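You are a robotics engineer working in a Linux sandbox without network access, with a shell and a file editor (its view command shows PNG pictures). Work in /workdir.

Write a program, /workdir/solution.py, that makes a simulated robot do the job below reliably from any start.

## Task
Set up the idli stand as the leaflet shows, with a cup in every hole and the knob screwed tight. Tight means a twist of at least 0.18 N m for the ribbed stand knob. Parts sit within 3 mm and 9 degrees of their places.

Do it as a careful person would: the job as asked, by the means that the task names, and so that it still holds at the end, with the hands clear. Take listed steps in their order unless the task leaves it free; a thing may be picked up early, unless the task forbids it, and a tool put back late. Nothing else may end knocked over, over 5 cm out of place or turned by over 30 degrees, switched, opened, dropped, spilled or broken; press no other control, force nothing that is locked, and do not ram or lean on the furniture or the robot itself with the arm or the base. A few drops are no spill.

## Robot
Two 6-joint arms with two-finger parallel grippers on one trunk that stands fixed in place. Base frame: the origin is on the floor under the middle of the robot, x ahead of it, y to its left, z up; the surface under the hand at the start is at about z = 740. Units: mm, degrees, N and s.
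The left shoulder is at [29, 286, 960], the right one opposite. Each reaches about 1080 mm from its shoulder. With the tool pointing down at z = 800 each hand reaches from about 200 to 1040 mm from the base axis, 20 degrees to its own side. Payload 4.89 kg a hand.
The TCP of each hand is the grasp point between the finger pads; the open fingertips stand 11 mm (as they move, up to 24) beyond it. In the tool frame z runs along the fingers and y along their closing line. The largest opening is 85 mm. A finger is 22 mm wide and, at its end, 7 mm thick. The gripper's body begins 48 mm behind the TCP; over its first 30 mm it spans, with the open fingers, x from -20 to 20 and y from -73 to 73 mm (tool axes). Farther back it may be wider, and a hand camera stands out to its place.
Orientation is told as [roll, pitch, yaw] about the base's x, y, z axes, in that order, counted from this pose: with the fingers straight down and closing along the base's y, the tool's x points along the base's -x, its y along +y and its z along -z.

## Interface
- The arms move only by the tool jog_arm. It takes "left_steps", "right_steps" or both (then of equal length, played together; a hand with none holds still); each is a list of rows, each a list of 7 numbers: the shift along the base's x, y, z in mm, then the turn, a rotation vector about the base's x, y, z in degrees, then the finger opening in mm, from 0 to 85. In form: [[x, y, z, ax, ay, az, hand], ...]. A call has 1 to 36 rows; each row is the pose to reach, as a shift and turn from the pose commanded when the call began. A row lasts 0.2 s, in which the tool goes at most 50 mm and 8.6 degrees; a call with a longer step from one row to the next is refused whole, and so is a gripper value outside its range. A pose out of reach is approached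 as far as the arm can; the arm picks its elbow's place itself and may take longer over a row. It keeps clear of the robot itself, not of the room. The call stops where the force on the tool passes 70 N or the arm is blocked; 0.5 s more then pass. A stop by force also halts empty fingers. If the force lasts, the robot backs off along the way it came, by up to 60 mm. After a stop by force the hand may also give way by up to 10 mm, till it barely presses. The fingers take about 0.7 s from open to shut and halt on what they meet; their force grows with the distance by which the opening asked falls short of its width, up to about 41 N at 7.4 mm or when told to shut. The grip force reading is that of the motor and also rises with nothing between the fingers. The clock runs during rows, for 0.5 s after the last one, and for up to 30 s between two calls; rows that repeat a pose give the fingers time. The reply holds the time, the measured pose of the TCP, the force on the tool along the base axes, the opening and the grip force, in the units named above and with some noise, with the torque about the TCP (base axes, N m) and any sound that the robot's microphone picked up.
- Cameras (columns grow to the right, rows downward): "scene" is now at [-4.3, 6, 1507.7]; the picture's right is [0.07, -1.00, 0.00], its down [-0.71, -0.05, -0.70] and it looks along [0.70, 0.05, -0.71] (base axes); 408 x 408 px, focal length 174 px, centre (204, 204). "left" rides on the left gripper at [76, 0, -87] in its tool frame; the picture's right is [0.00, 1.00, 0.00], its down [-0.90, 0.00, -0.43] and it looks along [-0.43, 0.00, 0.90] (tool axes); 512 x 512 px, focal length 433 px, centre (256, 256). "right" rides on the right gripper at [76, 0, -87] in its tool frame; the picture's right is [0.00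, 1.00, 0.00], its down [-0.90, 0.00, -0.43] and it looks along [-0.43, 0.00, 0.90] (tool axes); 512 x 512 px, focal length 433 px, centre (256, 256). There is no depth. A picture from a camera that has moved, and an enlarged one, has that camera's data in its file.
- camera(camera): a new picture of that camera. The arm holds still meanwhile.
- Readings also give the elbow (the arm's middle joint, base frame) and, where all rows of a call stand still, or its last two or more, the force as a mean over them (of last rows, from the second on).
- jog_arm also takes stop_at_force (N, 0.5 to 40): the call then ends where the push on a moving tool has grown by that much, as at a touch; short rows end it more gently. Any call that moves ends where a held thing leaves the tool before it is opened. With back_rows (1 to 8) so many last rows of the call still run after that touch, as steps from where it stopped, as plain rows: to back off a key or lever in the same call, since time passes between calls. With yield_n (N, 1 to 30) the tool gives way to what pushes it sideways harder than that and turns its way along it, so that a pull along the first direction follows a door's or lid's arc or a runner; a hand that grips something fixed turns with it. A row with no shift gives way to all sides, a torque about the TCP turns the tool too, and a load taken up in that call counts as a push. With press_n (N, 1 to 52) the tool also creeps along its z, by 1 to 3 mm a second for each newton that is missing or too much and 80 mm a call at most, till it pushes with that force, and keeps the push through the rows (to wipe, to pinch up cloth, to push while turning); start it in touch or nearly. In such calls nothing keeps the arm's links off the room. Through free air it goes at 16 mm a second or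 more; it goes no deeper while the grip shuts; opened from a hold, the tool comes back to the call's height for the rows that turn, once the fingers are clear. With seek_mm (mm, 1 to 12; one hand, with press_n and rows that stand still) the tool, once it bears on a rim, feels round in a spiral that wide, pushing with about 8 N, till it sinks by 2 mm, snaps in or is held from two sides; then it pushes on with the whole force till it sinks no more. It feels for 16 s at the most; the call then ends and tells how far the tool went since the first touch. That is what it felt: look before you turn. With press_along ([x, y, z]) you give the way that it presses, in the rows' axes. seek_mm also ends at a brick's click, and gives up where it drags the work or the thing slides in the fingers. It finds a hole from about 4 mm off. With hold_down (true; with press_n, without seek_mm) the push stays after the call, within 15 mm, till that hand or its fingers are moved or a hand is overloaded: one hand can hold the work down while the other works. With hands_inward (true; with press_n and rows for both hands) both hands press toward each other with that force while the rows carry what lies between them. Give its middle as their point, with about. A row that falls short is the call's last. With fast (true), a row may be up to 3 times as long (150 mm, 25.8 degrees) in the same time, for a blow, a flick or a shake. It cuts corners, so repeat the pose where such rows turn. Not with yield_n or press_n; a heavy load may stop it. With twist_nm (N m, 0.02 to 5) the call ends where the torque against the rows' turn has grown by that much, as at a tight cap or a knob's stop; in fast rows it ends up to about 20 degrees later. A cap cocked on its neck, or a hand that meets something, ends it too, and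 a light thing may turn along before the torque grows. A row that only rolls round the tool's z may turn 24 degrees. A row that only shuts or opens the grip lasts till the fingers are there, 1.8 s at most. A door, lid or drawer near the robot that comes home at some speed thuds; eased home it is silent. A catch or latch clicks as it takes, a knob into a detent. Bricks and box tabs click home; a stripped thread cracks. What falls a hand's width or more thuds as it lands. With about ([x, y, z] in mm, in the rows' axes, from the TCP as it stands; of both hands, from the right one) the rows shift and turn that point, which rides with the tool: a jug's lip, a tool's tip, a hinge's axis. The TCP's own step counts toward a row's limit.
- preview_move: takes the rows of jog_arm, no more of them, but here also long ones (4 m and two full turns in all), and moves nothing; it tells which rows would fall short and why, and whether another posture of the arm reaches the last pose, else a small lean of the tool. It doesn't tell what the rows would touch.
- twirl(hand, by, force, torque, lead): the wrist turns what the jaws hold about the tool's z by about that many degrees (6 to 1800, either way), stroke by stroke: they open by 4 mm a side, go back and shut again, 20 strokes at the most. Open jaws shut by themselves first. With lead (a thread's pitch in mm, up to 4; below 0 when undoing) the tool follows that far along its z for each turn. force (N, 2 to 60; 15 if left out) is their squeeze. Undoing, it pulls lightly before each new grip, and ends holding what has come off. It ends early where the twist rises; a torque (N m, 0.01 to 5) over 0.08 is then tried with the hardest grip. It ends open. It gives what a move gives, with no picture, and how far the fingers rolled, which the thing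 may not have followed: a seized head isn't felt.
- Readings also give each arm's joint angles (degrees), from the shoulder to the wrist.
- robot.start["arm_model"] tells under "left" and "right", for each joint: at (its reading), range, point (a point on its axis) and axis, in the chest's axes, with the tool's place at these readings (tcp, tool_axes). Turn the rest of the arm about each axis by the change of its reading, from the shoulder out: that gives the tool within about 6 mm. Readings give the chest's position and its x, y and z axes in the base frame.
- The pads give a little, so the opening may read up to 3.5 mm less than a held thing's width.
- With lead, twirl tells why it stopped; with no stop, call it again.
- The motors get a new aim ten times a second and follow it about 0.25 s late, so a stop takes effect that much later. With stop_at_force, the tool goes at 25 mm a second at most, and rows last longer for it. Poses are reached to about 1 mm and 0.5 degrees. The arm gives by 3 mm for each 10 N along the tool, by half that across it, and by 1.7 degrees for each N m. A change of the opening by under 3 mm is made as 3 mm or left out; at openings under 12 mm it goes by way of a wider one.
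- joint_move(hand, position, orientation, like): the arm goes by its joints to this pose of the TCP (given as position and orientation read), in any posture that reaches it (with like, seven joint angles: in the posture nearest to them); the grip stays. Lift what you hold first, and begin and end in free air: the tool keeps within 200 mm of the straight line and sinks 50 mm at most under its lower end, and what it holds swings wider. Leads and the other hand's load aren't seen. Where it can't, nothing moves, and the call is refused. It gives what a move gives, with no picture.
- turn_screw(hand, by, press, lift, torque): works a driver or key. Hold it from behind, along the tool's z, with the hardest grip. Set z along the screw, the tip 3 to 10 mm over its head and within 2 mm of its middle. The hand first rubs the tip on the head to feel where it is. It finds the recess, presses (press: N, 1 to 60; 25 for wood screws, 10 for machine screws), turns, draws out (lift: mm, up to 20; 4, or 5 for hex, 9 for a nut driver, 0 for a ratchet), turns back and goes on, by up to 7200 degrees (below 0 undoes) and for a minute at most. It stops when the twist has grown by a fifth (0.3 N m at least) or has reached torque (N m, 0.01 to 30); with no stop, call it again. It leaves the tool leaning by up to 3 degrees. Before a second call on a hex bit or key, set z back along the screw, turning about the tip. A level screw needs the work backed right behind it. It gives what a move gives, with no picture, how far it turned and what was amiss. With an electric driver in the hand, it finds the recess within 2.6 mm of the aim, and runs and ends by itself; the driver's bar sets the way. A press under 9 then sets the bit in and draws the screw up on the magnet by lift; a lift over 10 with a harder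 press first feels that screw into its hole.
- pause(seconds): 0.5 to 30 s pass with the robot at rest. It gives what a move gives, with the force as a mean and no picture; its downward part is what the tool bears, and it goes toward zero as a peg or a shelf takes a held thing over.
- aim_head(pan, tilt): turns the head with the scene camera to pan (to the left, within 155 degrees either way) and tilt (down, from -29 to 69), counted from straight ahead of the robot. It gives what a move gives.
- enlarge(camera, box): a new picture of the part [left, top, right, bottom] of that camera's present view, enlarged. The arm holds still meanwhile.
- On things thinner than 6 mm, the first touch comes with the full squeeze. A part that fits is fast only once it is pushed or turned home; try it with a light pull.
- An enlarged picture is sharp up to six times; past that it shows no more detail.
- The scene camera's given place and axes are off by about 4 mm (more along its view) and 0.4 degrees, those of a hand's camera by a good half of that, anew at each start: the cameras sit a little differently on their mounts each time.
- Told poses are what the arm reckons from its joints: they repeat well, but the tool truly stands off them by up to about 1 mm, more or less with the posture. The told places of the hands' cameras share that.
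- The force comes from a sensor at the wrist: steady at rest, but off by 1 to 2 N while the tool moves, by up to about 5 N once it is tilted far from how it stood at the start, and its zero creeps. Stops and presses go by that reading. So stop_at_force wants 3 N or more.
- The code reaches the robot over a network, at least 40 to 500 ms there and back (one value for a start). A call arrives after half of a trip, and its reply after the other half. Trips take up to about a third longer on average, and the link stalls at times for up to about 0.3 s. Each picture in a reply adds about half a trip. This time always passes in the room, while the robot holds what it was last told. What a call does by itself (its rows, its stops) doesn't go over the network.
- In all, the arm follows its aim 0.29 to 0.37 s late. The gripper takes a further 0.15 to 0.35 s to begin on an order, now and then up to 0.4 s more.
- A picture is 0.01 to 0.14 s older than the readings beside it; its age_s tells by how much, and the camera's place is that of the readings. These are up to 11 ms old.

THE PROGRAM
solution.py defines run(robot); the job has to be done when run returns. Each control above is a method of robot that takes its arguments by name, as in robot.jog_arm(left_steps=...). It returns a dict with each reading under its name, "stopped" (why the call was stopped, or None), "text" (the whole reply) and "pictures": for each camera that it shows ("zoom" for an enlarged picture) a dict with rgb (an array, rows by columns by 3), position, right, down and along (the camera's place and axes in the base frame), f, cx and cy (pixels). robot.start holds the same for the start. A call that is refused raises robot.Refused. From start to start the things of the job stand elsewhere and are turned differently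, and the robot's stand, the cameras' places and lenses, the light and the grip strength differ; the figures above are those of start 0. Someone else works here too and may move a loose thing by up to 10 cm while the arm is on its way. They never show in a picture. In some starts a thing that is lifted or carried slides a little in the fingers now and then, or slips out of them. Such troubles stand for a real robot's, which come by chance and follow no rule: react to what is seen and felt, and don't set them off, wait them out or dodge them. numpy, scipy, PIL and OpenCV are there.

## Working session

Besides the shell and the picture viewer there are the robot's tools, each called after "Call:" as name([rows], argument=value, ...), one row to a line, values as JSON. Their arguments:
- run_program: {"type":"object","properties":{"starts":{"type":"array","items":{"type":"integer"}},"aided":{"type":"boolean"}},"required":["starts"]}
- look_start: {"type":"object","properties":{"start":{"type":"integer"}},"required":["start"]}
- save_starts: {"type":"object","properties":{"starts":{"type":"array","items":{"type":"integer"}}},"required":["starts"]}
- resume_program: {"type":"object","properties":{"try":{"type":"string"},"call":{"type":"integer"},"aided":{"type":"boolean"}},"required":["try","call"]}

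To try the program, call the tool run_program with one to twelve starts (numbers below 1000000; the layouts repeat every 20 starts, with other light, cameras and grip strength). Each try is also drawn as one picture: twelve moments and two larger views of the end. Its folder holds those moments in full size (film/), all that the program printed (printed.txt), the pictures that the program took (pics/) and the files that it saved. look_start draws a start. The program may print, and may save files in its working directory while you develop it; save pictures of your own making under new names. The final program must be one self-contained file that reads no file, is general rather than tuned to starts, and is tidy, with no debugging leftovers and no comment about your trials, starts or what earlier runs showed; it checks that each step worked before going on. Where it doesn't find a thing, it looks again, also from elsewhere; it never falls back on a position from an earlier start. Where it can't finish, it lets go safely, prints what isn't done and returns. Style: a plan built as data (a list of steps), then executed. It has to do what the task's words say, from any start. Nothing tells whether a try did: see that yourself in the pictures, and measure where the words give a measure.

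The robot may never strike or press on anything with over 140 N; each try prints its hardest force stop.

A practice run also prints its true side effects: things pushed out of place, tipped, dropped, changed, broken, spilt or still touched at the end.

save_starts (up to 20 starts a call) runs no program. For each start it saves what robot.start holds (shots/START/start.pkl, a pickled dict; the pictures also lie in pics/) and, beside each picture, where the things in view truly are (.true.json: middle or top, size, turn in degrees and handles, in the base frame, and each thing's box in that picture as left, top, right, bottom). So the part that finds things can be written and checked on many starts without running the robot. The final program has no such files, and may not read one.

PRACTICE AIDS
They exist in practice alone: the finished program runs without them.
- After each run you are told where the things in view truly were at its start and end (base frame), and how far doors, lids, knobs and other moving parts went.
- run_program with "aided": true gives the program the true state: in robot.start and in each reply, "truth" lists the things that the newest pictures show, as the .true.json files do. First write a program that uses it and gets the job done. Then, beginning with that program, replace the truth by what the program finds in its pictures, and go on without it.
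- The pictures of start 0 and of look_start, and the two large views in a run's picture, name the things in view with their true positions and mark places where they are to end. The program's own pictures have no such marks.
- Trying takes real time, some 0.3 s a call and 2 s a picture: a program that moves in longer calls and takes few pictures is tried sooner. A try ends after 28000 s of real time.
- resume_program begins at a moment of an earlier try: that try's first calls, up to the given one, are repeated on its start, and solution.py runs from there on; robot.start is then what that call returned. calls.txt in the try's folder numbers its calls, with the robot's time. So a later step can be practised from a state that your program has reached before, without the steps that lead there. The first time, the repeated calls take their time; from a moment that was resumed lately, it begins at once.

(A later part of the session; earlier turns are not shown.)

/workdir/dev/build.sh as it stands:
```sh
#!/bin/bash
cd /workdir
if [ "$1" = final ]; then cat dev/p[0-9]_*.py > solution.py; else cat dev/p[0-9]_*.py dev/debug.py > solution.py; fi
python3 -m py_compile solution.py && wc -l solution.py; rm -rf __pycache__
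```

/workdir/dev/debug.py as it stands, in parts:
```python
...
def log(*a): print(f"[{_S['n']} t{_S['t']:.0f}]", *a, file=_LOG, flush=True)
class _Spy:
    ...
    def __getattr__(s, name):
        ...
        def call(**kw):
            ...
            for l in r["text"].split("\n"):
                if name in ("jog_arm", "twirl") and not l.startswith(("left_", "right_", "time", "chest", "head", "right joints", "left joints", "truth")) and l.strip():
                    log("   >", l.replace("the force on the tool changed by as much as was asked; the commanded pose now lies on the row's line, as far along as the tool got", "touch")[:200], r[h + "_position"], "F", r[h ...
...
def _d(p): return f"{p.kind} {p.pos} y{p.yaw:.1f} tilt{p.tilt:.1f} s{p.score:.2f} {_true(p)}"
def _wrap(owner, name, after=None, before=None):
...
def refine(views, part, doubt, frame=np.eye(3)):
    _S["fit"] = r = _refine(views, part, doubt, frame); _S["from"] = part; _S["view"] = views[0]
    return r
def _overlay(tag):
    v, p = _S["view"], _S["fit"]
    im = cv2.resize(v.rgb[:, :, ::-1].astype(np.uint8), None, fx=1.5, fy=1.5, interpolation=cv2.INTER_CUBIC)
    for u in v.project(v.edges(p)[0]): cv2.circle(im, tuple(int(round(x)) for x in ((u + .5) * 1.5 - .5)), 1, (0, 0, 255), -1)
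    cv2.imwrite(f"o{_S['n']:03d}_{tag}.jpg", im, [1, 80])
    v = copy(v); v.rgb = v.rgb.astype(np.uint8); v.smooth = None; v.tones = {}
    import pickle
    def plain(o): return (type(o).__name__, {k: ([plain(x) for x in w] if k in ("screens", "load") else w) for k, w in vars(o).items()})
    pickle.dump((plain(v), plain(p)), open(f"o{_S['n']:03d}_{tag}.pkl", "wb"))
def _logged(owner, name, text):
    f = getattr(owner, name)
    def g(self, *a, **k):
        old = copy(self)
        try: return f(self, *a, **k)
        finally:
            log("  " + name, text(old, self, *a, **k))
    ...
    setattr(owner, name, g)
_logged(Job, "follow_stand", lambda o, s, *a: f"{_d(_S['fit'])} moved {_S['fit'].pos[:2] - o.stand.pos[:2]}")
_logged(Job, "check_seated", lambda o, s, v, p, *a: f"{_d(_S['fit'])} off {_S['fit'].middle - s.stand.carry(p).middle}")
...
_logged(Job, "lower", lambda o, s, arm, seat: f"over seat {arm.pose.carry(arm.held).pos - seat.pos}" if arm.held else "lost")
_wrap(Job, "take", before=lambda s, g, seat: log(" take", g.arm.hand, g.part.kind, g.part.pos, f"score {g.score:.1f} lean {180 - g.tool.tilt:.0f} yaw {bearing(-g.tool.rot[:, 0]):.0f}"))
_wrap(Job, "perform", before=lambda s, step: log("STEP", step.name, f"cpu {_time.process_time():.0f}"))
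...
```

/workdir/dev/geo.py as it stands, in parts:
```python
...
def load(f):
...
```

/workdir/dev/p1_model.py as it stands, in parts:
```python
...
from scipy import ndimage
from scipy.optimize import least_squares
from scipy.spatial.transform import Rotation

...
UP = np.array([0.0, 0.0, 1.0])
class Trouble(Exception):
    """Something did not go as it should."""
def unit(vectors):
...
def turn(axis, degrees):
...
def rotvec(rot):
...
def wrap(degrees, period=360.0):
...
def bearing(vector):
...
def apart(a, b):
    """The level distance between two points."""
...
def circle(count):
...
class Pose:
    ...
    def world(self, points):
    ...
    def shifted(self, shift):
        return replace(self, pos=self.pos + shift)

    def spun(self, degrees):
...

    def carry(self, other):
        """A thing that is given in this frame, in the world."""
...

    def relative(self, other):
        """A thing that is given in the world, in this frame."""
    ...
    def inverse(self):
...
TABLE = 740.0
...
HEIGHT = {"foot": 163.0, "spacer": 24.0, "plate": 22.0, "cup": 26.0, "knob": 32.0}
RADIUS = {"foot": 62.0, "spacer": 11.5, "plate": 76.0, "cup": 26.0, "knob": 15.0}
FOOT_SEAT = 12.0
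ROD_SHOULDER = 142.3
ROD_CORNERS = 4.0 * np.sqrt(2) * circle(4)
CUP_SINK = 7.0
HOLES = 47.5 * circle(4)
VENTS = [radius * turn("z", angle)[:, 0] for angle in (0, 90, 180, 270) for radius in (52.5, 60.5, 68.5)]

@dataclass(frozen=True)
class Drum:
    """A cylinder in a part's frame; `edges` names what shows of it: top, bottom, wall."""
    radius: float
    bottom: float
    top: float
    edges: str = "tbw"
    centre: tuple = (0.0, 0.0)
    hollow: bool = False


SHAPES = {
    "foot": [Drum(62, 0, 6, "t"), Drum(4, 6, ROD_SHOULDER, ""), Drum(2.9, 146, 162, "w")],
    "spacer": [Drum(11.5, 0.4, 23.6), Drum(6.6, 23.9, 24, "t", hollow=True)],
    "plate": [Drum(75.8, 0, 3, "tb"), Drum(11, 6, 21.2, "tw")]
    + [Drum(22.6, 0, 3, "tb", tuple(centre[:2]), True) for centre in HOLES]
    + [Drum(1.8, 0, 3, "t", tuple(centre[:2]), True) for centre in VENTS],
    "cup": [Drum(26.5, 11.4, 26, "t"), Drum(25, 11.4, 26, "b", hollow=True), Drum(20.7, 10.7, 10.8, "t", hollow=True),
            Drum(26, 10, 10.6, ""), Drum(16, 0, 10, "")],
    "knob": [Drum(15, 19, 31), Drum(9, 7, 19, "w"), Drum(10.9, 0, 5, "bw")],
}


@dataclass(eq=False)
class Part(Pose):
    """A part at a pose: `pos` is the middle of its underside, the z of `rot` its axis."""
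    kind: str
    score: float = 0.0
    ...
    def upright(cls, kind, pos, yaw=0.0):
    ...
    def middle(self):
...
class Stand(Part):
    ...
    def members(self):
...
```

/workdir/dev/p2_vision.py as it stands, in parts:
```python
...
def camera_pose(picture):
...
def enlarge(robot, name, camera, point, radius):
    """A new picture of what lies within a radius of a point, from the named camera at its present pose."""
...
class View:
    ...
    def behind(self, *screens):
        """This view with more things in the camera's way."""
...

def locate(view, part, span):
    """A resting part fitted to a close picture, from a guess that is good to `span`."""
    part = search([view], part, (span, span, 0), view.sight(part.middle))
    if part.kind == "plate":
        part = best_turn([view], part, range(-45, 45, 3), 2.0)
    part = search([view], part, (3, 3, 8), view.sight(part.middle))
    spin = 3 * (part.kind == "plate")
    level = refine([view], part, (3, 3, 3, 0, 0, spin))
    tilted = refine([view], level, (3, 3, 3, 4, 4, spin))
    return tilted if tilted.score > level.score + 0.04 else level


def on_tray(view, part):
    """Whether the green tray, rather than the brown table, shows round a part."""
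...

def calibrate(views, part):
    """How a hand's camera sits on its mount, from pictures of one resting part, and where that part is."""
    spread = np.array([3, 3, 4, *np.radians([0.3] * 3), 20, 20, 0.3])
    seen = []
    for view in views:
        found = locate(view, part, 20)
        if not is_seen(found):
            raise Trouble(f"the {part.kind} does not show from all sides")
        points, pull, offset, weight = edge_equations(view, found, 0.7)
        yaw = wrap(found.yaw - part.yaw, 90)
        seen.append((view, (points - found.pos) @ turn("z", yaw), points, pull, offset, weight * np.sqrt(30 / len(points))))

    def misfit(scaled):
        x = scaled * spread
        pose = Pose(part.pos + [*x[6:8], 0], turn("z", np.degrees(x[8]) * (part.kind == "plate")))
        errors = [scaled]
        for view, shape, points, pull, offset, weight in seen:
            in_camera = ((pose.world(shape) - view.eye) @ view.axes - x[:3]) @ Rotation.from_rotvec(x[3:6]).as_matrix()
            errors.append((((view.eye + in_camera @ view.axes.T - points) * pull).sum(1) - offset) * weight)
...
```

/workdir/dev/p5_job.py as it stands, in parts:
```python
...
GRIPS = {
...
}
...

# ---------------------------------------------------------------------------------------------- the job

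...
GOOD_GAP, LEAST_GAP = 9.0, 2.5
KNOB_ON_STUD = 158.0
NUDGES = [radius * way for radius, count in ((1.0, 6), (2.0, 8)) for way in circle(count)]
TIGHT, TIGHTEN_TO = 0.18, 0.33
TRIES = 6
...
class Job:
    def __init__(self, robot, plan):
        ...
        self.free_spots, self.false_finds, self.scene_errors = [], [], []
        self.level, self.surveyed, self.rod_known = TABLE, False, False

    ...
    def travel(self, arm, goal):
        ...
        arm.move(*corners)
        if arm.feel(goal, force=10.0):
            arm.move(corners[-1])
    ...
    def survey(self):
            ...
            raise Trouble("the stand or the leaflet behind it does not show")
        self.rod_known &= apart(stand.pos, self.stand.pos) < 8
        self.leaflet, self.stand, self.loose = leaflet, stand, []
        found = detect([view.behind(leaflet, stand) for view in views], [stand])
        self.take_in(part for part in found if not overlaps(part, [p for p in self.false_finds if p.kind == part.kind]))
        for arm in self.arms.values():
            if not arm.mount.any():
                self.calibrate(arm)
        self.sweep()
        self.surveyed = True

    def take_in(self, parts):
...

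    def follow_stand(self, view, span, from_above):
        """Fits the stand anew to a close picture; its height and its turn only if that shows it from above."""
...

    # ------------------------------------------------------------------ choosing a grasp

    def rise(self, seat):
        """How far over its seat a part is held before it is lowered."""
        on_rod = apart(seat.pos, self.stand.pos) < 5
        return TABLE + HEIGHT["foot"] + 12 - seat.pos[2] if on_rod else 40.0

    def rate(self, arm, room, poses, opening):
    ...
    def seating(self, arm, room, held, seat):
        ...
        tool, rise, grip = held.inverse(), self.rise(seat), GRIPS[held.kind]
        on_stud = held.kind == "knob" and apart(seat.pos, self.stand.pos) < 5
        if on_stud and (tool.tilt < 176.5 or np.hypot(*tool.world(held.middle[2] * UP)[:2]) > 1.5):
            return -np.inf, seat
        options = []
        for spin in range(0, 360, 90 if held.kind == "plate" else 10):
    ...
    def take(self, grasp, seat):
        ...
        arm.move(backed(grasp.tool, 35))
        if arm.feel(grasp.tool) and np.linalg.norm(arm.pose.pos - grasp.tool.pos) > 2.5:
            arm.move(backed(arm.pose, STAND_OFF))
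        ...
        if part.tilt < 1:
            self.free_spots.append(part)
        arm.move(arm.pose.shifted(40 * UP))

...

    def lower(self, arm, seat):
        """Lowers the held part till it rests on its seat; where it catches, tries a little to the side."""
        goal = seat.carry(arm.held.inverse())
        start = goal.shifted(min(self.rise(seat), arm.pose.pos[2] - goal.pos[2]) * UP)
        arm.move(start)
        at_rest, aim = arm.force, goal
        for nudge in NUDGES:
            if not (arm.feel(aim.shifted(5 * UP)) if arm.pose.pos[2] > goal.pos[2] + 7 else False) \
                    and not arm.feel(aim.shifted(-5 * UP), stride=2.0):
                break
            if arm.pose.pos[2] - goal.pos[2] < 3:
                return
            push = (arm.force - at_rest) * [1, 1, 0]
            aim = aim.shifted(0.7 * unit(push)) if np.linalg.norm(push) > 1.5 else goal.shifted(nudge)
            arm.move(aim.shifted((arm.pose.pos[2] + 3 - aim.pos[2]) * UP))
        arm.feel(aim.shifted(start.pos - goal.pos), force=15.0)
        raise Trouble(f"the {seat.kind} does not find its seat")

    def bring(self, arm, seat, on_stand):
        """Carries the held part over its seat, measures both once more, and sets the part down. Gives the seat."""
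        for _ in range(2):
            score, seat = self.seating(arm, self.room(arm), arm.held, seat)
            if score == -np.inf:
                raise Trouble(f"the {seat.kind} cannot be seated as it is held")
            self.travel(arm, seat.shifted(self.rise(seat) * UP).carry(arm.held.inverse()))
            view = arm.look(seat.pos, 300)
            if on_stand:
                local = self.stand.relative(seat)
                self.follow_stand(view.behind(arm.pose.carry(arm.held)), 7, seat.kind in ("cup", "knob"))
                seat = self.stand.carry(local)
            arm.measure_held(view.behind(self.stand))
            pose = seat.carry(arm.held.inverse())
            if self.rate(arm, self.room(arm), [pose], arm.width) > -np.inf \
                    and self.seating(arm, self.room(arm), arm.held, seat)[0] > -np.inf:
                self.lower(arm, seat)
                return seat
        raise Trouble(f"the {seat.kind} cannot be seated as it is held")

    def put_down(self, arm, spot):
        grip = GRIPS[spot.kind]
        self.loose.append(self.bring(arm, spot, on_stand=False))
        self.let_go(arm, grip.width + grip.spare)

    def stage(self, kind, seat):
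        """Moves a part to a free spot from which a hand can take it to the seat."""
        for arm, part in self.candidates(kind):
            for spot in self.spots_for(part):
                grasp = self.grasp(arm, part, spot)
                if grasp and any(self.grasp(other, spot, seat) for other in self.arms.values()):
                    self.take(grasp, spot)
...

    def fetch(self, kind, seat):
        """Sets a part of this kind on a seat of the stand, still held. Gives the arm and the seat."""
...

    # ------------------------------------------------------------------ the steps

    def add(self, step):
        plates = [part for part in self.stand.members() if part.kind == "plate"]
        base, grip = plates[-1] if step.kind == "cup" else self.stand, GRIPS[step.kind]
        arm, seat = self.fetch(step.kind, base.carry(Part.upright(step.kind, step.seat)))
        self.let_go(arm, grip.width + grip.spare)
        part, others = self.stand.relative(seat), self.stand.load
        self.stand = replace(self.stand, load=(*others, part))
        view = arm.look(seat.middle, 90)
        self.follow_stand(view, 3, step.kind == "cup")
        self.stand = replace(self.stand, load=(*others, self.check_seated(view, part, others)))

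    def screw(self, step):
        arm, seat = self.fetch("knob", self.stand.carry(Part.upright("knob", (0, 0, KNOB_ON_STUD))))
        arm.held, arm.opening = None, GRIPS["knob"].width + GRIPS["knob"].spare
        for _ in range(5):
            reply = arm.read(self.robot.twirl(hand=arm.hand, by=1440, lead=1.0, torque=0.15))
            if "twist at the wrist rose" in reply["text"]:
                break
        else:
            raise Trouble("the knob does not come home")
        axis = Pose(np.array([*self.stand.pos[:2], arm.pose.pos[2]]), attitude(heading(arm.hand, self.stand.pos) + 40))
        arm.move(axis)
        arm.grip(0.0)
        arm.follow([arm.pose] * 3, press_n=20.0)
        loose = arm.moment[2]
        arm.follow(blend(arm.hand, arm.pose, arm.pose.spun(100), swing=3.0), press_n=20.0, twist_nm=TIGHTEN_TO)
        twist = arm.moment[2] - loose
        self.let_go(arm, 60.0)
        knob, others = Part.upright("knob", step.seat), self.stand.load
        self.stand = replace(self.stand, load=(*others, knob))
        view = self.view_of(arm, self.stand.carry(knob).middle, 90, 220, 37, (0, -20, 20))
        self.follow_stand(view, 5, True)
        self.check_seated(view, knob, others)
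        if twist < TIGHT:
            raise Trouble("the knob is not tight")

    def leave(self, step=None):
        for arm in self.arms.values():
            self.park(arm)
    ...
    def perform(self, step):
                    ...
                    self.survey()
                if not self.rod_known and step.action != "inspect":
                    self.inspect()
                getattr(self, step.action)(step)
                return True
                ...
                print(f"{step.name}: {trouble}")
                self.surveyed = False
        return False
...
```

```bash
cd /workdir && cp -r dev dev_v1 && python3 - <<'E'
f='dev/p2_vision.py'; s=open(f).read()
a=s.index('def locate('); b=s.index('def on_tray(')
s=s[:a]+'''def locate(view, part, span):
    """A resting part fitted to a close picture, from a guess that is good to `span`."""
    spin = 3 * (part.kind == "plate")
    part = search_in_sight(view, part, span, 10)
    if spin:
        part = search_in_sight(view, best_turn([view], part, range(-45, 45, 3), 2.0), 6, 10)
    level = refine([view], part, (3, 3, 3, 0, 0, spin))
    tilted = refine([view], level, (3, 3, 3, 4, 4, spin))
    return tilted if tilted.score > level.score + 0.04 else level


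'''+s[b:]
a=s.index('def calibrate(')
s=s[:a]+'''def calibrate(views, part):
    """How a hand's camera sits on its mount, from pictures of one resting part, and where that part is."""
    spread = np.array([2.5, 2.5, 4, *np.radians([0.25] * 3), 30, 30, 0.5])
    rows, offsets = [], []
    for view in views:
        found = locate(view, part, 20)
        if not is_seen(found):
            raise Trouble(f"the {part.kind} does not show from all sides")
        swing = np.cross(np.eye(3), (found.middle - view.eye) @ view.axes).T
        rows.append(np.hstack([np.eye(3), swing, -view.axes.T]) * spread)
        offsets.append((part.middle - found.middle) @ view.axes)
    rows, offsets = np.vstack(rows), np.concatenate(offsets)
    solution = np.linalg.solve(rows.T @ rows + 0.3 * np.eye(9), rows.T @ offsets)
    if np.abs(rows @ solution - offsets).max() > 3.0:
        raise Trouble(f"the pictures of the {part.kind} disagree")
    solution *= spread
    return solution[:6], part.shifted([*solution[6:8], 0])
'''
open(f,'w').write(s)
f='dev/p1_model.py'; s=open(f).read()
s=s.replace('from scipy.optimize import least_squares\n','')
s=s.replace('''    def carry(self, other):''','''    def tipped(self, spin, point):
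        """Turned about a point by a rotation vector."""
        rot = Rotation.from_rotvec(spin, degrees=True).as_matrix()
        return replace(self, pos=point + rot @ (self.pos - point), rot=rot @ self.rot)

    def carry(self, other):''')
open(f,'w').write(s)
E
cat > dev/p4_arm.py <<'E'


class Arm:
    """One arm with its hand and camera. `camera` and `held`, the part in the fingers, are in the tool frame."""

    def __init__(self, robot, hand):
        self.robot, self.hand = robot, hand
        self.read(robot.start)
        self.camera = self.pose.relative(camera_pose(robot.start["pictures"][hand]))
        self.mount, self.held = np.zeros(6), None
        self.opening = min(self.width, 85.0)

    def read(self, reply):
        def reading(name):
            return np.array(reply[f"{self.hand}_{name}"], float)

        self.pose = Pose(reading("position"), Rotation.from_euler("xyz", reading("orientation"), degrees=True).as_matrix() @ DOWN)
        self.width, self.force, self.moment = float(reading("width")), reading("force"), reading("moment")
        return reply

    def follow(self, poses, **guards):
        """Moves through the poses; tells why it was stopped, if it was."""
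        while poses:
            rows = []
            for pose in poses[:36]:
                spin = rotvec(pose.rot @ self.pose.rot.T)
                if np.linalg.norm(spin) > 115:
                    break
                rows.append([float(value) for value in (*(pose.pos - self.pose.pos), *spin, self.opening)])
            stopped = self.read(self.robot.jog_arm(**{f"{self.hand}_steps": rows}, **guards))["stopped"]
            self.check_hold()
            if stopped:
                return stopped
            poses = poses[len(rows):]
        return None

    def check_hold(self):
        if self.held and self.width < GRIPS[self.held.kind].width - 6:
            kind, self.held = self.held.kind, None
            raise Trouble(f"the {kind} has slipped out of the {self.hand} hand")

    def move(self, *corners):
        """Goes through free air by way of the corners."""
        poses = []
        for start, goal in zip((self.pose, *corners), corners):
            poses += blend(self.hand, start, goal) + [goal]
        stopped = self.follow(poses)
        if stopped or np.linalg.norm(self.pose.pos - corners[-1].pos) > 6:
            raise Trouble(f"the {self.hand} hand did not arrive ({stopped or 'it fell short'})")

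    def feel(self, goal, force, stride=5.0):
        """Goes slowly toward a pose; tells whether it touched something on the way."""
        return bool(self.follow(blend(self.hand, self.pose, goal, stride, 3.0), stop_at_force=force))

    def nudge(self, shift=np.zeros(3)):
        """Shifts the tool a little, and gives the force on it once it rests."""
        self.follow([self.pose.shifted(shift)] * 3)
        return self.force

    def give_way(self, free):
        """Steps aside while the held part is pushed sideways, `free` being the force in free air. Tells if it did."""
        start, force = self.pose.pos, self.nudge()
        for _ in range(6):
            push = (force - free) * [1, 1, 0]
            if np.linalg.norm(push) < 1.2:
                break
            force = self.nudge(0.7 * unit(push))
        return apart(start, self.pose.pos) > 0.3

    def grip(self, opening):
        self.opening = opening
        self.follow([self.pose] * 2)

    def look(self, point, radius):
        picture = enlarge(self.robot, self.hand, self.pose.carry(self.camera), point, radius)
        self.pose = camera_pose(picture).carry(self.camera.inverse())
        return View(picture, self.mount, [Fingers(self.pose.pos, self.pose.rot, self.width)])

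    def measure_held(self, *screens):
        """Finds how the part sits in the fingers, where it may have slid or turned; tells whether that shows."""
        kind = self.held.kind
        view = self.look(self.pose.carry(self.held).middle, RADIUS[kind] + 22).behind(*screens)
        part, closing = self.pose.carry(self.held), self.pose.rot[:, 1]
        ahead = unit(np.cross(closing, part.rot[:, 2]))
        frame = np.column_stack([ahead, closing, np.cross(ahead, closing)])
        spins = range(-20, 21, 4) if kind == "plate" else [0]
        for pitches in ((0,), (-7, 7, -14, 14)):
            guesses = [part.spun(spin).tipped(pitch * closing, part.world(GRIPS[kind].height * UP))
                       for pitch, spin in product(pitches, spins)]
            guess = max((search_in_sight(view, guess, 12, 10) for guess in guesses), key=lambda p: match(view, p, 2.0))
            found = refine([view], guess, (2, 2, 2, 0.5, 3, 3 * (kind == "plate")), frame)
            if is_seen(found):
                self.held = self.pose.relative(found)
                return True
        return False
E
python3 - <<'E'
f='/workdir/dev/p5_job.py'; s=open(f).read()
a=s.index('@dataclass(frozen=True)\nclass Step'); b=s.index('# ---------------------------------------------------------------------------------------------- the job')
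s=s[:a]+'''@dataclass(frozen=True)
class Step:
    """One step of the job. `seat` is where a part's underside goes: over the foot, or for a cup over the top plate.
    `covers` lists the earlier steps that a check looks at."""
    action: str
    name: str
    kind: str = ""
    seat: tuple = ()
    covers: tuple = ()


def make_plan():
    steps, level = [], FOOT_SEAT
    for tier in (1, 2, 3):
        for kind in ("spacer", "plate"):
            steps.append(Step("add", f"slide {kind} {tier} down the rod", kind, (0, 0, level)))
            level += HEIGHT[kind]
        for number, hole in enumerate(HOLES, 1):
            steps.append(Step("add", f"set cup {number} into plate {tier}", "cup", (*hole[:2], -CUP_SINK)))
        steps.append(Step("check", f"check the cups of plate {tier}", covers=tuple(steps[-4:])))
    steps.append(Step("add", "set the knob on the rod's thread", "knob", (0, 0, HEIGHT["foot"] - KNOB_SINK)))
    steps.append(Step("screw", "screw the knob tight", seat=(0, 0, level), covers=(steps[-1],)))
    steps.append(Step("leave", "draw the hands clear"))
    return steps


'''+s[b:]
s=s.replace('''KNOB_ON_STUD = 158.0
NUDGES = [radius * way for radius, count in ((1.0, 6), (2.0, 8)) for way in circle(count)]
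''','''TOUCH, PUSH = 5.0, 12.0
NUDGES = ((1.5, 0), (-1.5, 0), (0, 1.5), (0, -1.5), (3, 0), (-3, 0), (2, 2), (2, -2), (-2, -2), (-2, 2))
''')
s=s.replace("self.level, self.surveyed, self.rod_known = TABLE, False, False","self.surveyed = False")
s=s.replace("arm.feel(goal, force=10.0)","arm.feel(goal, PUSH)")
s=s.replace('''        self.rod_known &= apart(stand.pos, self.stand.pos) < 8
''','')
s=s.replace('''        self.take_in(part for part in found if not overlaps(part, [p for p in self.false_finds if p.kind == part.kind]))
''','''        self.take_in(part for part in found
                     if not any(p.kind == part.kind and apart(p.pos, part.pos) < 8 for p in self.false_finds))
''')
s=s.replace('''        self.sweep()
        self.surveyed = True
''','''        self.overview()
        self.surveyed = True
''')
a=s.index('    def follow_stand('); b=s.index('    # ------------------------------------------------------------------ choosing a grasp')
s=s[:a]+'''    # ------------------------------------------------------------------ measuring the stand

    def fit_stand(self, view):
        """The stand as a close picture shows it."""
        known = self.stand.shifted((TABLE - self.stand.pos[2]) * UP)
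        spin = 3 * any(part.kind == "plate" for part in known.load)
        fits = []
        for span in (6, 40):
            guess = search([view], known, (span, span, 0), coarsest=3.0)
            if spin:
                guess = search([view], best_turn([view], guess, range(-12, 13, 3), 2.0), (3, 3, 0))
            fits.append(refine([view], guess, (2, 2, 1, 0, 0, spin)))
        stand = fits[fits[1].score > fits[0].score + 0.05]
        if not is_seen(stand):
            raise Trouble("the stand is not where it was")
        return stand

    def stack_top(self):
        return max([FOOT_SEAT] + [part.pos[2] + HEIGHT[part.kind] for part in self.stand.load])

    def overview(self):
        """Measures the stand from above, and gives that picture."""
        arm = self.arms["left"]
        arm.grip(85.0)
        view = self.view_of(arm, self.stand.world(self.stack_top() * UP), 110, 300, 15, (0, -20, 20, -40, 40))
        self.stand = self.fit_stand(view)
        return view

    def sight_rod(self, arm):
        """Measures the rod from three sides: where it stands and, if enough of it shows, how it is turned."""
        arm.grip(85.0)
        stand = self.stand.shifted((TABLE - self.stand.pos[2]) * UP)
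        point = stand.world((ROD_SHOULDER - 8) * UP)
        views = [self.view_of(arm, point, 42, 210, 37, turns) for turns in ((-45, -35, -25), (0, -10), (45, 35, 25, 15))]
        if self.stack_top() < ROD_SHOULDER - 20:
            yaw, clarity = rod_turn(views, stand, self.stack_top() + 12)
            if clarity < 0.35:
                raise Trouble("the turn of the rod does not show")
            turned = replace(stand, rot=turn("z", yaw))
            stand = replace(turned, load=tuple(turned.relative(part) for part in stand.members()[1:]))
        views = [view.behind(stand) for view in views]
        rod = replace(stand, load=tuple(part for part in stand.load[-1:] if part.kind == "spacer"))
        rod = refine(views, search(views, rod, (4, 4, 0)), (2, 2, 2, 0, 0, 0))
        if not is_seen(rod):
            raise Trouble("the rod does not show")
        self.stand = stand.shifted((rod.pos - stand.pos) * [1, 1, 0])

    def seat_of(self, step):
        """The step's part on its seat, in the stand's frame."""
        seat = Part.upright(step.kind, step.seat)
        return [part for part in self.stand.load if part.kind == "plate"][-1].carry(seat) if step.kind == "cup" else seat

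    def besides(self, seat):
        """The stand's load without what is noted at this seat."""
        return tuple(part for part in self.stand.load
                     if part.kind != seat.kind or np.linalg.norm(part.pos - seat.pos) > 15)

    def confirm(self, view, seat):
        """Notes whether the picture shows a part on this seat, and tells it."""
        self.stand = replace(self.stand, load=self.besides(seat))
        view, due, spin = view.behind(self.stand), self.stand.carry(seat), 3 * (seat.kind == "plate")
        guess = best_turn([view], due, range(-9, 10, 3), 2.0) if spin else due
        found = refine([view], search_in_sight(view, guess, 4, 4), (1, 1, 1, 2, 2, spin))
        seated = is_seen(found) and np.linalg.norm(found.middle - due.middle) < 3.5 and found.tilt < 7
        if seated:
            self.stand = replace(self.stand, load=(*self.stand.load, seat.spun(wrap(found.yaw - due.yaw) * bool(spin))))
        return seated

'''+s[b:]
s=s.replace('''        on_stud = held.kind == "knob" and apart(seat.pos, self.stand.pos) < 5
        if on_stud and (tool.tilt < 176.5 or np.hypot(*tool.world(held.middle[2] * UP)[:2]) > 1.5):
            return -np.inf, seat
''','')
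s=s.replace('''        on_rod = apart(seat.pos, self.stand.pos) < 5
        return TABLE + HEIGHT["foot"] + 12 - seat.pos[2] if on_rod else 40.0
''','''        return TABLE + HEIGHT["foot"] + 12 - seat.pos[2] if self.on_rod(seat) else 40.0
''')
s=s.replace('''    def rise(self, seat):''','''    def on_rod(self, seat):
        return apart(seat.pos, self.stand.pos) < 5

    def rise(self, seat):''')
s=s.replace("if arm.feel(grasp.tool) and","if arm.feel(grasp.tool, TOUCH) and")
s=s.replace('''            self.free_spots.append(part)
''','''            self.free_spots.append(part)
''')
a=s.index('    def lower(self'); b=s.index('    def put_down(')
s=s[:a]+'''    def lower(self, arm, seat):
        """Lowers the held part till it rests. It gives way where it rubs, and tries beside where it catches."""
        goal = seat.carry(arm.held.inverse())
        hover = goal.shifted((arm.pose.pos[2] - goal.pos[2]) * UP)
        ahead = turn("z", bearing(-goal.rot[:, 0]))
        entered = max(TABLE + ROD_SHOULDER - 10 - seat.pos[2], 4.0) if self.on_rod(seat) else 4.0
        for nudge in ((0, 0), *NUDGES):
            arm.move(hover.shifted(ahead @ [*nudge, 0]))
            if self.sink(arm, goal.pos[2], entered, arm.nudge()):
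                return
            arm.move(arm.pose.shifted((hover.pos[2] - arm.pose.pos[2]) * UP))
        raise Trouble(f"the {seat.kind} does not find its seat")

    def sink(self, arm, level, entered, free):
        """Takes the tool down till its part rests near `level`; `entered` is the height from which the rod guides it.
        Tells whether the part got in."""
        resting_within = 8.0 if entered > 8 else 3.5
        for attempt in range(12):
            height = arm.pose.pos[2] - level
            target, stride = next(leg for leg in ((entered, 2.0), (6.0, 5.0), (-15.0, 1.5), (-30.0, 1.5)) if leg[0] < height - 1.5)
            touched = arm.feel(arm.pose.shifted((target - height) * UP), PUSH if target > 0 else TOUCH, stride)
            height = arm.pose.pos[2] - level
            if touched and height < resting_within:
                return True
            if height < -12:
                raise Trouble(f"the {arm.held.kind} meets no seat")
            if not arm.give_way(free) and touched and height > entered:
                return False
        return height < entered

    def bring(self, arm, seat):
        """Carries the held part over its seat and measures how it is held. Gives the seat, turned as it will be."""
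        for _ in range(3):
            score, seat = self.seating(arm, self.room(arm), arm.held, seat)
            if score == -np.inf:
                break
            self.travel(arm, seat.shifted(self.rise(seat) * UP).carry(arm.held.inverse()))
            if not arm.measure_held(self.stand):
                raise Trouble(f"the {seat.kind} does not show in the {arm.hand} hand")
            if self.rate(arm, self.room(arm), [seat.carry(arm.held.inverse())], arm.width) > -np.inf:
                return seat
        raise Trouble(f"the {seat.kind} cannot be seated as it is held")

    def aim(self, arm, seat):
        """The seat on the stand as the camera sees it past the held part. The rod's distance shows poorly there."""
        local = self.stand.relative(seat)
        view = arm.look(seat.pos, 300).behind(arm.pose.carry(arm.held))
        stand = self.fit_stand(view)
        if apart(stand.pos, self.stand.pos) > 8:
            raise Trouble("the stand has been moved")
        if self.on_rod(seat):
            across = unit(np.cross(UP, seat.pos - view.eye))
            stand = self.stand.shifted(across * ((stand.pos - self.stand.pos) @ across))
        self.stand = stand
        return stand.carry(local)

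'''+s[b:]
a=s.index('    def put_down('); b=s.index('    def stage(')
s=s[:a]+'''    def put_down(self, arm, spot):
        score, spot = self.seating(arm, self.room(arm), arm.held, spot)
        self.travel(arm, spot.shifted(self.rise(spot) * UP).carry(arm.held.inverse()))
        arm.measure_held()
        goal = spot.carry(arm.held.inverse())
        arm.move(goal.shifted(25 * UP))
        arm.feel(goal.shifted(-15 * UP), TOUCH, 2.0)
        self.loose.append(spot)
        self.let_go(arm, GRIPS[spot.kind].width + GRIPS[spot.kind].spare)

'''+s[b:]
a=s.index('    def fetch('); b=s.index('    def leave(')
s=s[:a]+'''    # ------------------------------------------------------------------ the steps

    def add(self, step):
        """Puts a part on the stand, unless it is there: one that slipped from the fingers may have fallen into place."""
        local, grip = self.seat_of(step), GRIPS[step.kind]
        if len(self.besides(local)) < len(self.stand.load):
            return
        if self.missing()[step.kind]:
            if self.confirm(self.overview(), local):
                return
            self.sweep()
        if self.choose(step.kind, self.stand.carry(local)) is None:
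            self.stage(step.kind, self.stand.carry(local))
        if step.kind != "cup":
            self.sight_rod(self.arms["left"])
        seat = self.stand.carry(self.seat_of(step))
        grasp = self.choose(step.kind, seat)
        if grasp is None:
            raise Trouble(f"no {step.kind} can be brought to its seat")
        arm = grasp.arm
        self.take(grasp, seat)
        seat = self.aim(arm, self.bring(arm, seat))
        self.lower(arm, seat)
        self.let_go(arm, grip.width + grip.spare)
        local, view = self.stand.relative(seat), arm.look(seat.middle, 90)
        if not self.confirm(view, local) and not self.confirm(self.overview(), local):
            raise Trouble(f"the {step.kind} does not sit in its place")

    def check(self, step):
        for earlier in step.covers:
            self.add(earlier)
        view = self.overview()
        if not all([self.confirm(view, self.seat_of(earlier)) for earlier in step.covers]):
            raise Trouble("a cup does not sit in its hole")

    def screw(self, step):
        """Runs the knob down its thread, then tightens it while pressing the stand onto the table."""
        arm, grip = self.arms["left"], GRIPS["knob"]
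        self.add(*step.covers)
        arm.grip(grip.width + grip.spare)
        knob = self.stand.carry(self.stand.load[-1])
        tool = Pose(knob.pos, np.eye(3)).carry(grip.pose(heading(arm.hand, knob.pos), 0))
        self.travel(arm, tool)
        for _ in range(5):
            reply = arm.read(self.robot.twirl(hand=arm.hand, by=1440, lead=PITCH, torque=SNUG))
            if "twist at the wrist rose" in reply["text"]:
                break
        else:
            raise Trouble("the knob does not come home")
        arm.move(tool.shifted((arm.pose.pos[2] - tool.pos[2]) * UP))
        arm.grip(0.0)
        arm.follow([arm.pose] * 3, press_n=20.0)
        slack = arm.moment[2]
        arm.follow(blend(arm.hand, arm.pose, arm.pose.spun(28), swing=1.0), press_n=20.0, twist_nm=TIGHTEN_TO)
        twist = arm.moment[2] - slack
        self.let_go(arm, 60.0)
        home = Part.upright("knob", step.seat)
        view = self.view_of(arm, self.stand.carry(home).middle, 90, 220, 37, (0, -20, 20))
        self.stand = self.fit_stand(view)
        if not self.confirm(view, home):
            raise Trouble("the knob does not sit on the top plate")
        if twist < TIGHT:
            raise Trouble("the knob is not tight")

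'''+s[b:]
s=s.replace("TIGHT, TIGHTEN_TO = 0.18, 0.33","SNUG, TIGHT, TIGHTEN_TO = 0.15, 0.18, 0.33")
s=s.replace('''                if not self.rod_known and step.action != "inspect":
                    self.inspect()
''','')
open(f,'w').write(s)
f='/workdir/dev/p1_model.py'; s=open(f).read()
s=s.replace("CUP_SINK = 7.0\n","CUP_SINK, KNOB_SINK = 7.0, 5.0\nPITCH = 1.0\n")
open(f,'w').write(s)
f='/workdir/dev/debug.py'; s=open(f).read()
a=s.index('_logged(Job, "follow_stand"'); b=s.index('_wrap(Job, "take"')
s=s[:a]+'''_logged(Job, "fit_stand", lambda o, s, *a: f"{_d(_S['ret'] or _S['fit'])} moved {(_S['ret'] or _S['fit']).pos[:2] - o.stand.pos[:2]}")
_logged(Job, "sight_rod", lambda o, s, *a: f"{_d(_S['fit'])} moved {s.stand.pos[:2] - o.stand.pos[:2]}")
_logged(Job, "confirm", lambda o, s, v, p, *a: f"{_S['ret']} {_d(_S['fit'])} off {_S['fit'].middle - s.stand.carry(p).middle}")
_logged(Arm, "measure_held", lambda o, s, *v: f"{_d(_S['fit'])} slid {turn('z', -bearing(-s.pose.rot[:,0])) @ (_S['fit'].middle - s.pose.carry(o.held).middle)} spun {wrap(_S['fit'].yaw - s.pose.carry(o.held).yaw):.1f} w{s.width}")
_logged(Job, "lower", lambda o, s, arm, seat: f"over seat {arm.pose.carry(arm.held).pos - seat.pos}" if arm.held else "lost")
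_wrap(Arm, "nudge", lambda r, b, s, shift=np.zeros(3): log("    nudge", shift, "F", r, "at", s.pose.pos))
'''+s[b:]
s=s.replace('''        try: return f(self, *a, **k)
''','''        _S["ret"] = None
        try:
            r = f(self, *a, **k); _S["ret"] = r
            if isinstance(r, Part): _S["fit"] = r
            return r
''')
s=s.replace('''_S["from"] = part; _S["view"] = views[0]''','''_S["from"] = part; _S["views"] = views''')
a=s.index('def _overlay'); b=s.index('def _logged')
s=s[:a]+'''def _overlay(tag):
  for i, v in enumerate(_S["views"]):
    p, name = _S["fit"], f"o{_S['n']:03d}_{tag}{i or ''}"
    im = cv2.resize(v.rgb[:, :, ::-1].astype(np.uint8), None, fx=1.5, fy=1.5, interpolation=cv2.INTER_CUBIC)
    for u in v.project(v.edges(p)[0]): cv2.circle(im, tuple(int(round(x)) for x in ((u + .5) * 1.5 - .5)), 1, (0, 0, 255), -1)
    cv2.imwrite(name + ".jpg", im, [1, 75])
    v = copy(v); v.rgb = cv2.imencode(".jpg", v.rgb.astype(np.uint8), [1, 95])[1]; v.smooth = None; v.tones = {}
    import pickle
    def plain(o): return (type(o).__name__, {k: ([plain(x) for x in w] if k in ("screens", "load") else w) for k, w in vars(o).items()})
    pickle.dump((plain(v), plain(p)), open(name + ".pkl", "wb"))
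'''+s[b:]
s=s.replace('''and l.strip():''','''and l.strip() and "mean" not in l:''')
s=s.replace('''            return r
        return call''','''            if "mean" in r["text"] and not _S.get("said"): _S["said"] = 1; log(list(r), r["text"][:1500])
            return r
        return call''')
open(f,'w').write(s)
E
cat >> dev/lib.py <<'E'
def _obj(t):
    name,d=t; o=globals()[name].__new__(globals()[name])
    for k,w in d.items(): setattr(o,k,([_obj(x) for x in w] if k=='screens' else tuple(_obj(x) for x in w) if k=='load' else w))
    return o
def unpk(f):
    v,p=(_obj(t) for t in pickle.load(open(f,'rb')))
    if v.rgb.ndim<3: v.rgb=cv2.imdecode(v.rgb,1)
    v.rgb=v.rgb.astype(np.float32); v.smooth=cv2.GaussianBlur(v.rgb,(0,0),0.7); return v,p
E
cat > dev/t9.py <<'E'
import sys; sys.path.insert(0,'/workdir/dev')
exec(open('/workdir/dev/lib.py').read())
for f in sorted(glob.glob('/workdir/runs/01[12]_start*/o*_measur.pkl'))[:16]:
    v,p=unpk(f); F=v.screens[0]
    a=Arm.__new__(Arm); a.pose=Pose(F.pos,F.rot); a.held=a.pose.relative(p); a.look=lambda *x:v
    t=time.time(); ok=a.measure_held(); q=a.pose.carry(a.held)
    print(f[14:],p.kind,ok,f"{p.score:.2f}->{q.score:.2f}",q.pos-p.pos,f"yaw {wrap(q.yaw-p.yaw):.1f} tilt {q.tilt:.1f} t{time.time()-t:.1f}")
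E
python3 dev/t9.py; dev/build.sh; df -h /workdir | tail -1
```

```text
012_start0/o111_measur.pkl spacer True 0.50->0.49 [-0.02 -0.01  0.02] yaw -0.0 tilt 1.1 t0.2
012_start0/o127_measur.pkl plate True 0.19->0.45 [ 0.08  1.9  -1.45] yaw 5.0 tilt 0.8 t2.2
012_start0/o129_measur.pkl plate True 0.17->0.57 [ 0.38  0.06 -0.36] yaw 9.2 tilt 0.1 t2.3
012_start0/o131_measur.pkl plate True 0.17->0.57 [ 0.47  0.02 -0.41] yaw 9.1 tilt 0.1 t2.2
012_start0/o133_measur.pkl plate True 0.17->0.57 [ 0.6   0.02 -0.49] yaw 9.3 tilt 0.5 t2.0
012_start0/o135_measur.pkl plate True 0.17->0.57 [ 0.5  -0.   -0.46] yaw 9.2 tilt 0.0 t2.2
012_start0/o137_measur.pkl plate True 0.17->0.57 [ 0.45 -0.03 -0.39] yaw 9.2 tilt 0.0 t2.2
012_start15/o047_measur.pkl spacer True 0.54->0.53 [-0.54  0.13  0.17] yaw 0.0 tilt 0.2 t0.3
012_start15/o136_measur.pkl spacer True 0.53->0.52 [-0.87  0.27  0.25] yaw -0.0 tilt 0.6 t0.3
012_start15/o168_measur.pkl spacer True 0.49->0.49 [ 0.21 -0.02 -0.11] yaw -0.0 tilt 1.3 t0.2
012_start15/o232_measur.pkl spacer True 0.57->0.56 [ 0.3  -0.21 -0.09] yaw 0.0 tilt 1.1 t0.2
012_start15/o264_measur.pkl spacer True 0.51->0.50 [ 2.37 -1.   -1.45] yaw 0.0 tilt 3.4 t0.2
012_start15/o328_measur.pkl spacer True 0.54->0.53 [ 0.41 -0.16 -0.12] yaw 0.0 tilt 0.8 t0.2
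012_start15/o360_measur.pkl spacer True 0.51->0.49 [-0.82  0.3   0.26] yaw 0.0 tilt 1.3 t0.2
012_start15/o426_measur.pkl spacer True 0.53->0.52 [-1.27  0.33  0.36] yaw -0.0 tilt 0.1 t0.2
012_start15/o458_measur.pkl spacer True 0.52->0.52 [ 0.48 -0.06 -0.12] yaw 0.0 tilt 1.4 t0.2
1490 solution.py
/dev/vda        252G  1.7G   80G   3% /
```

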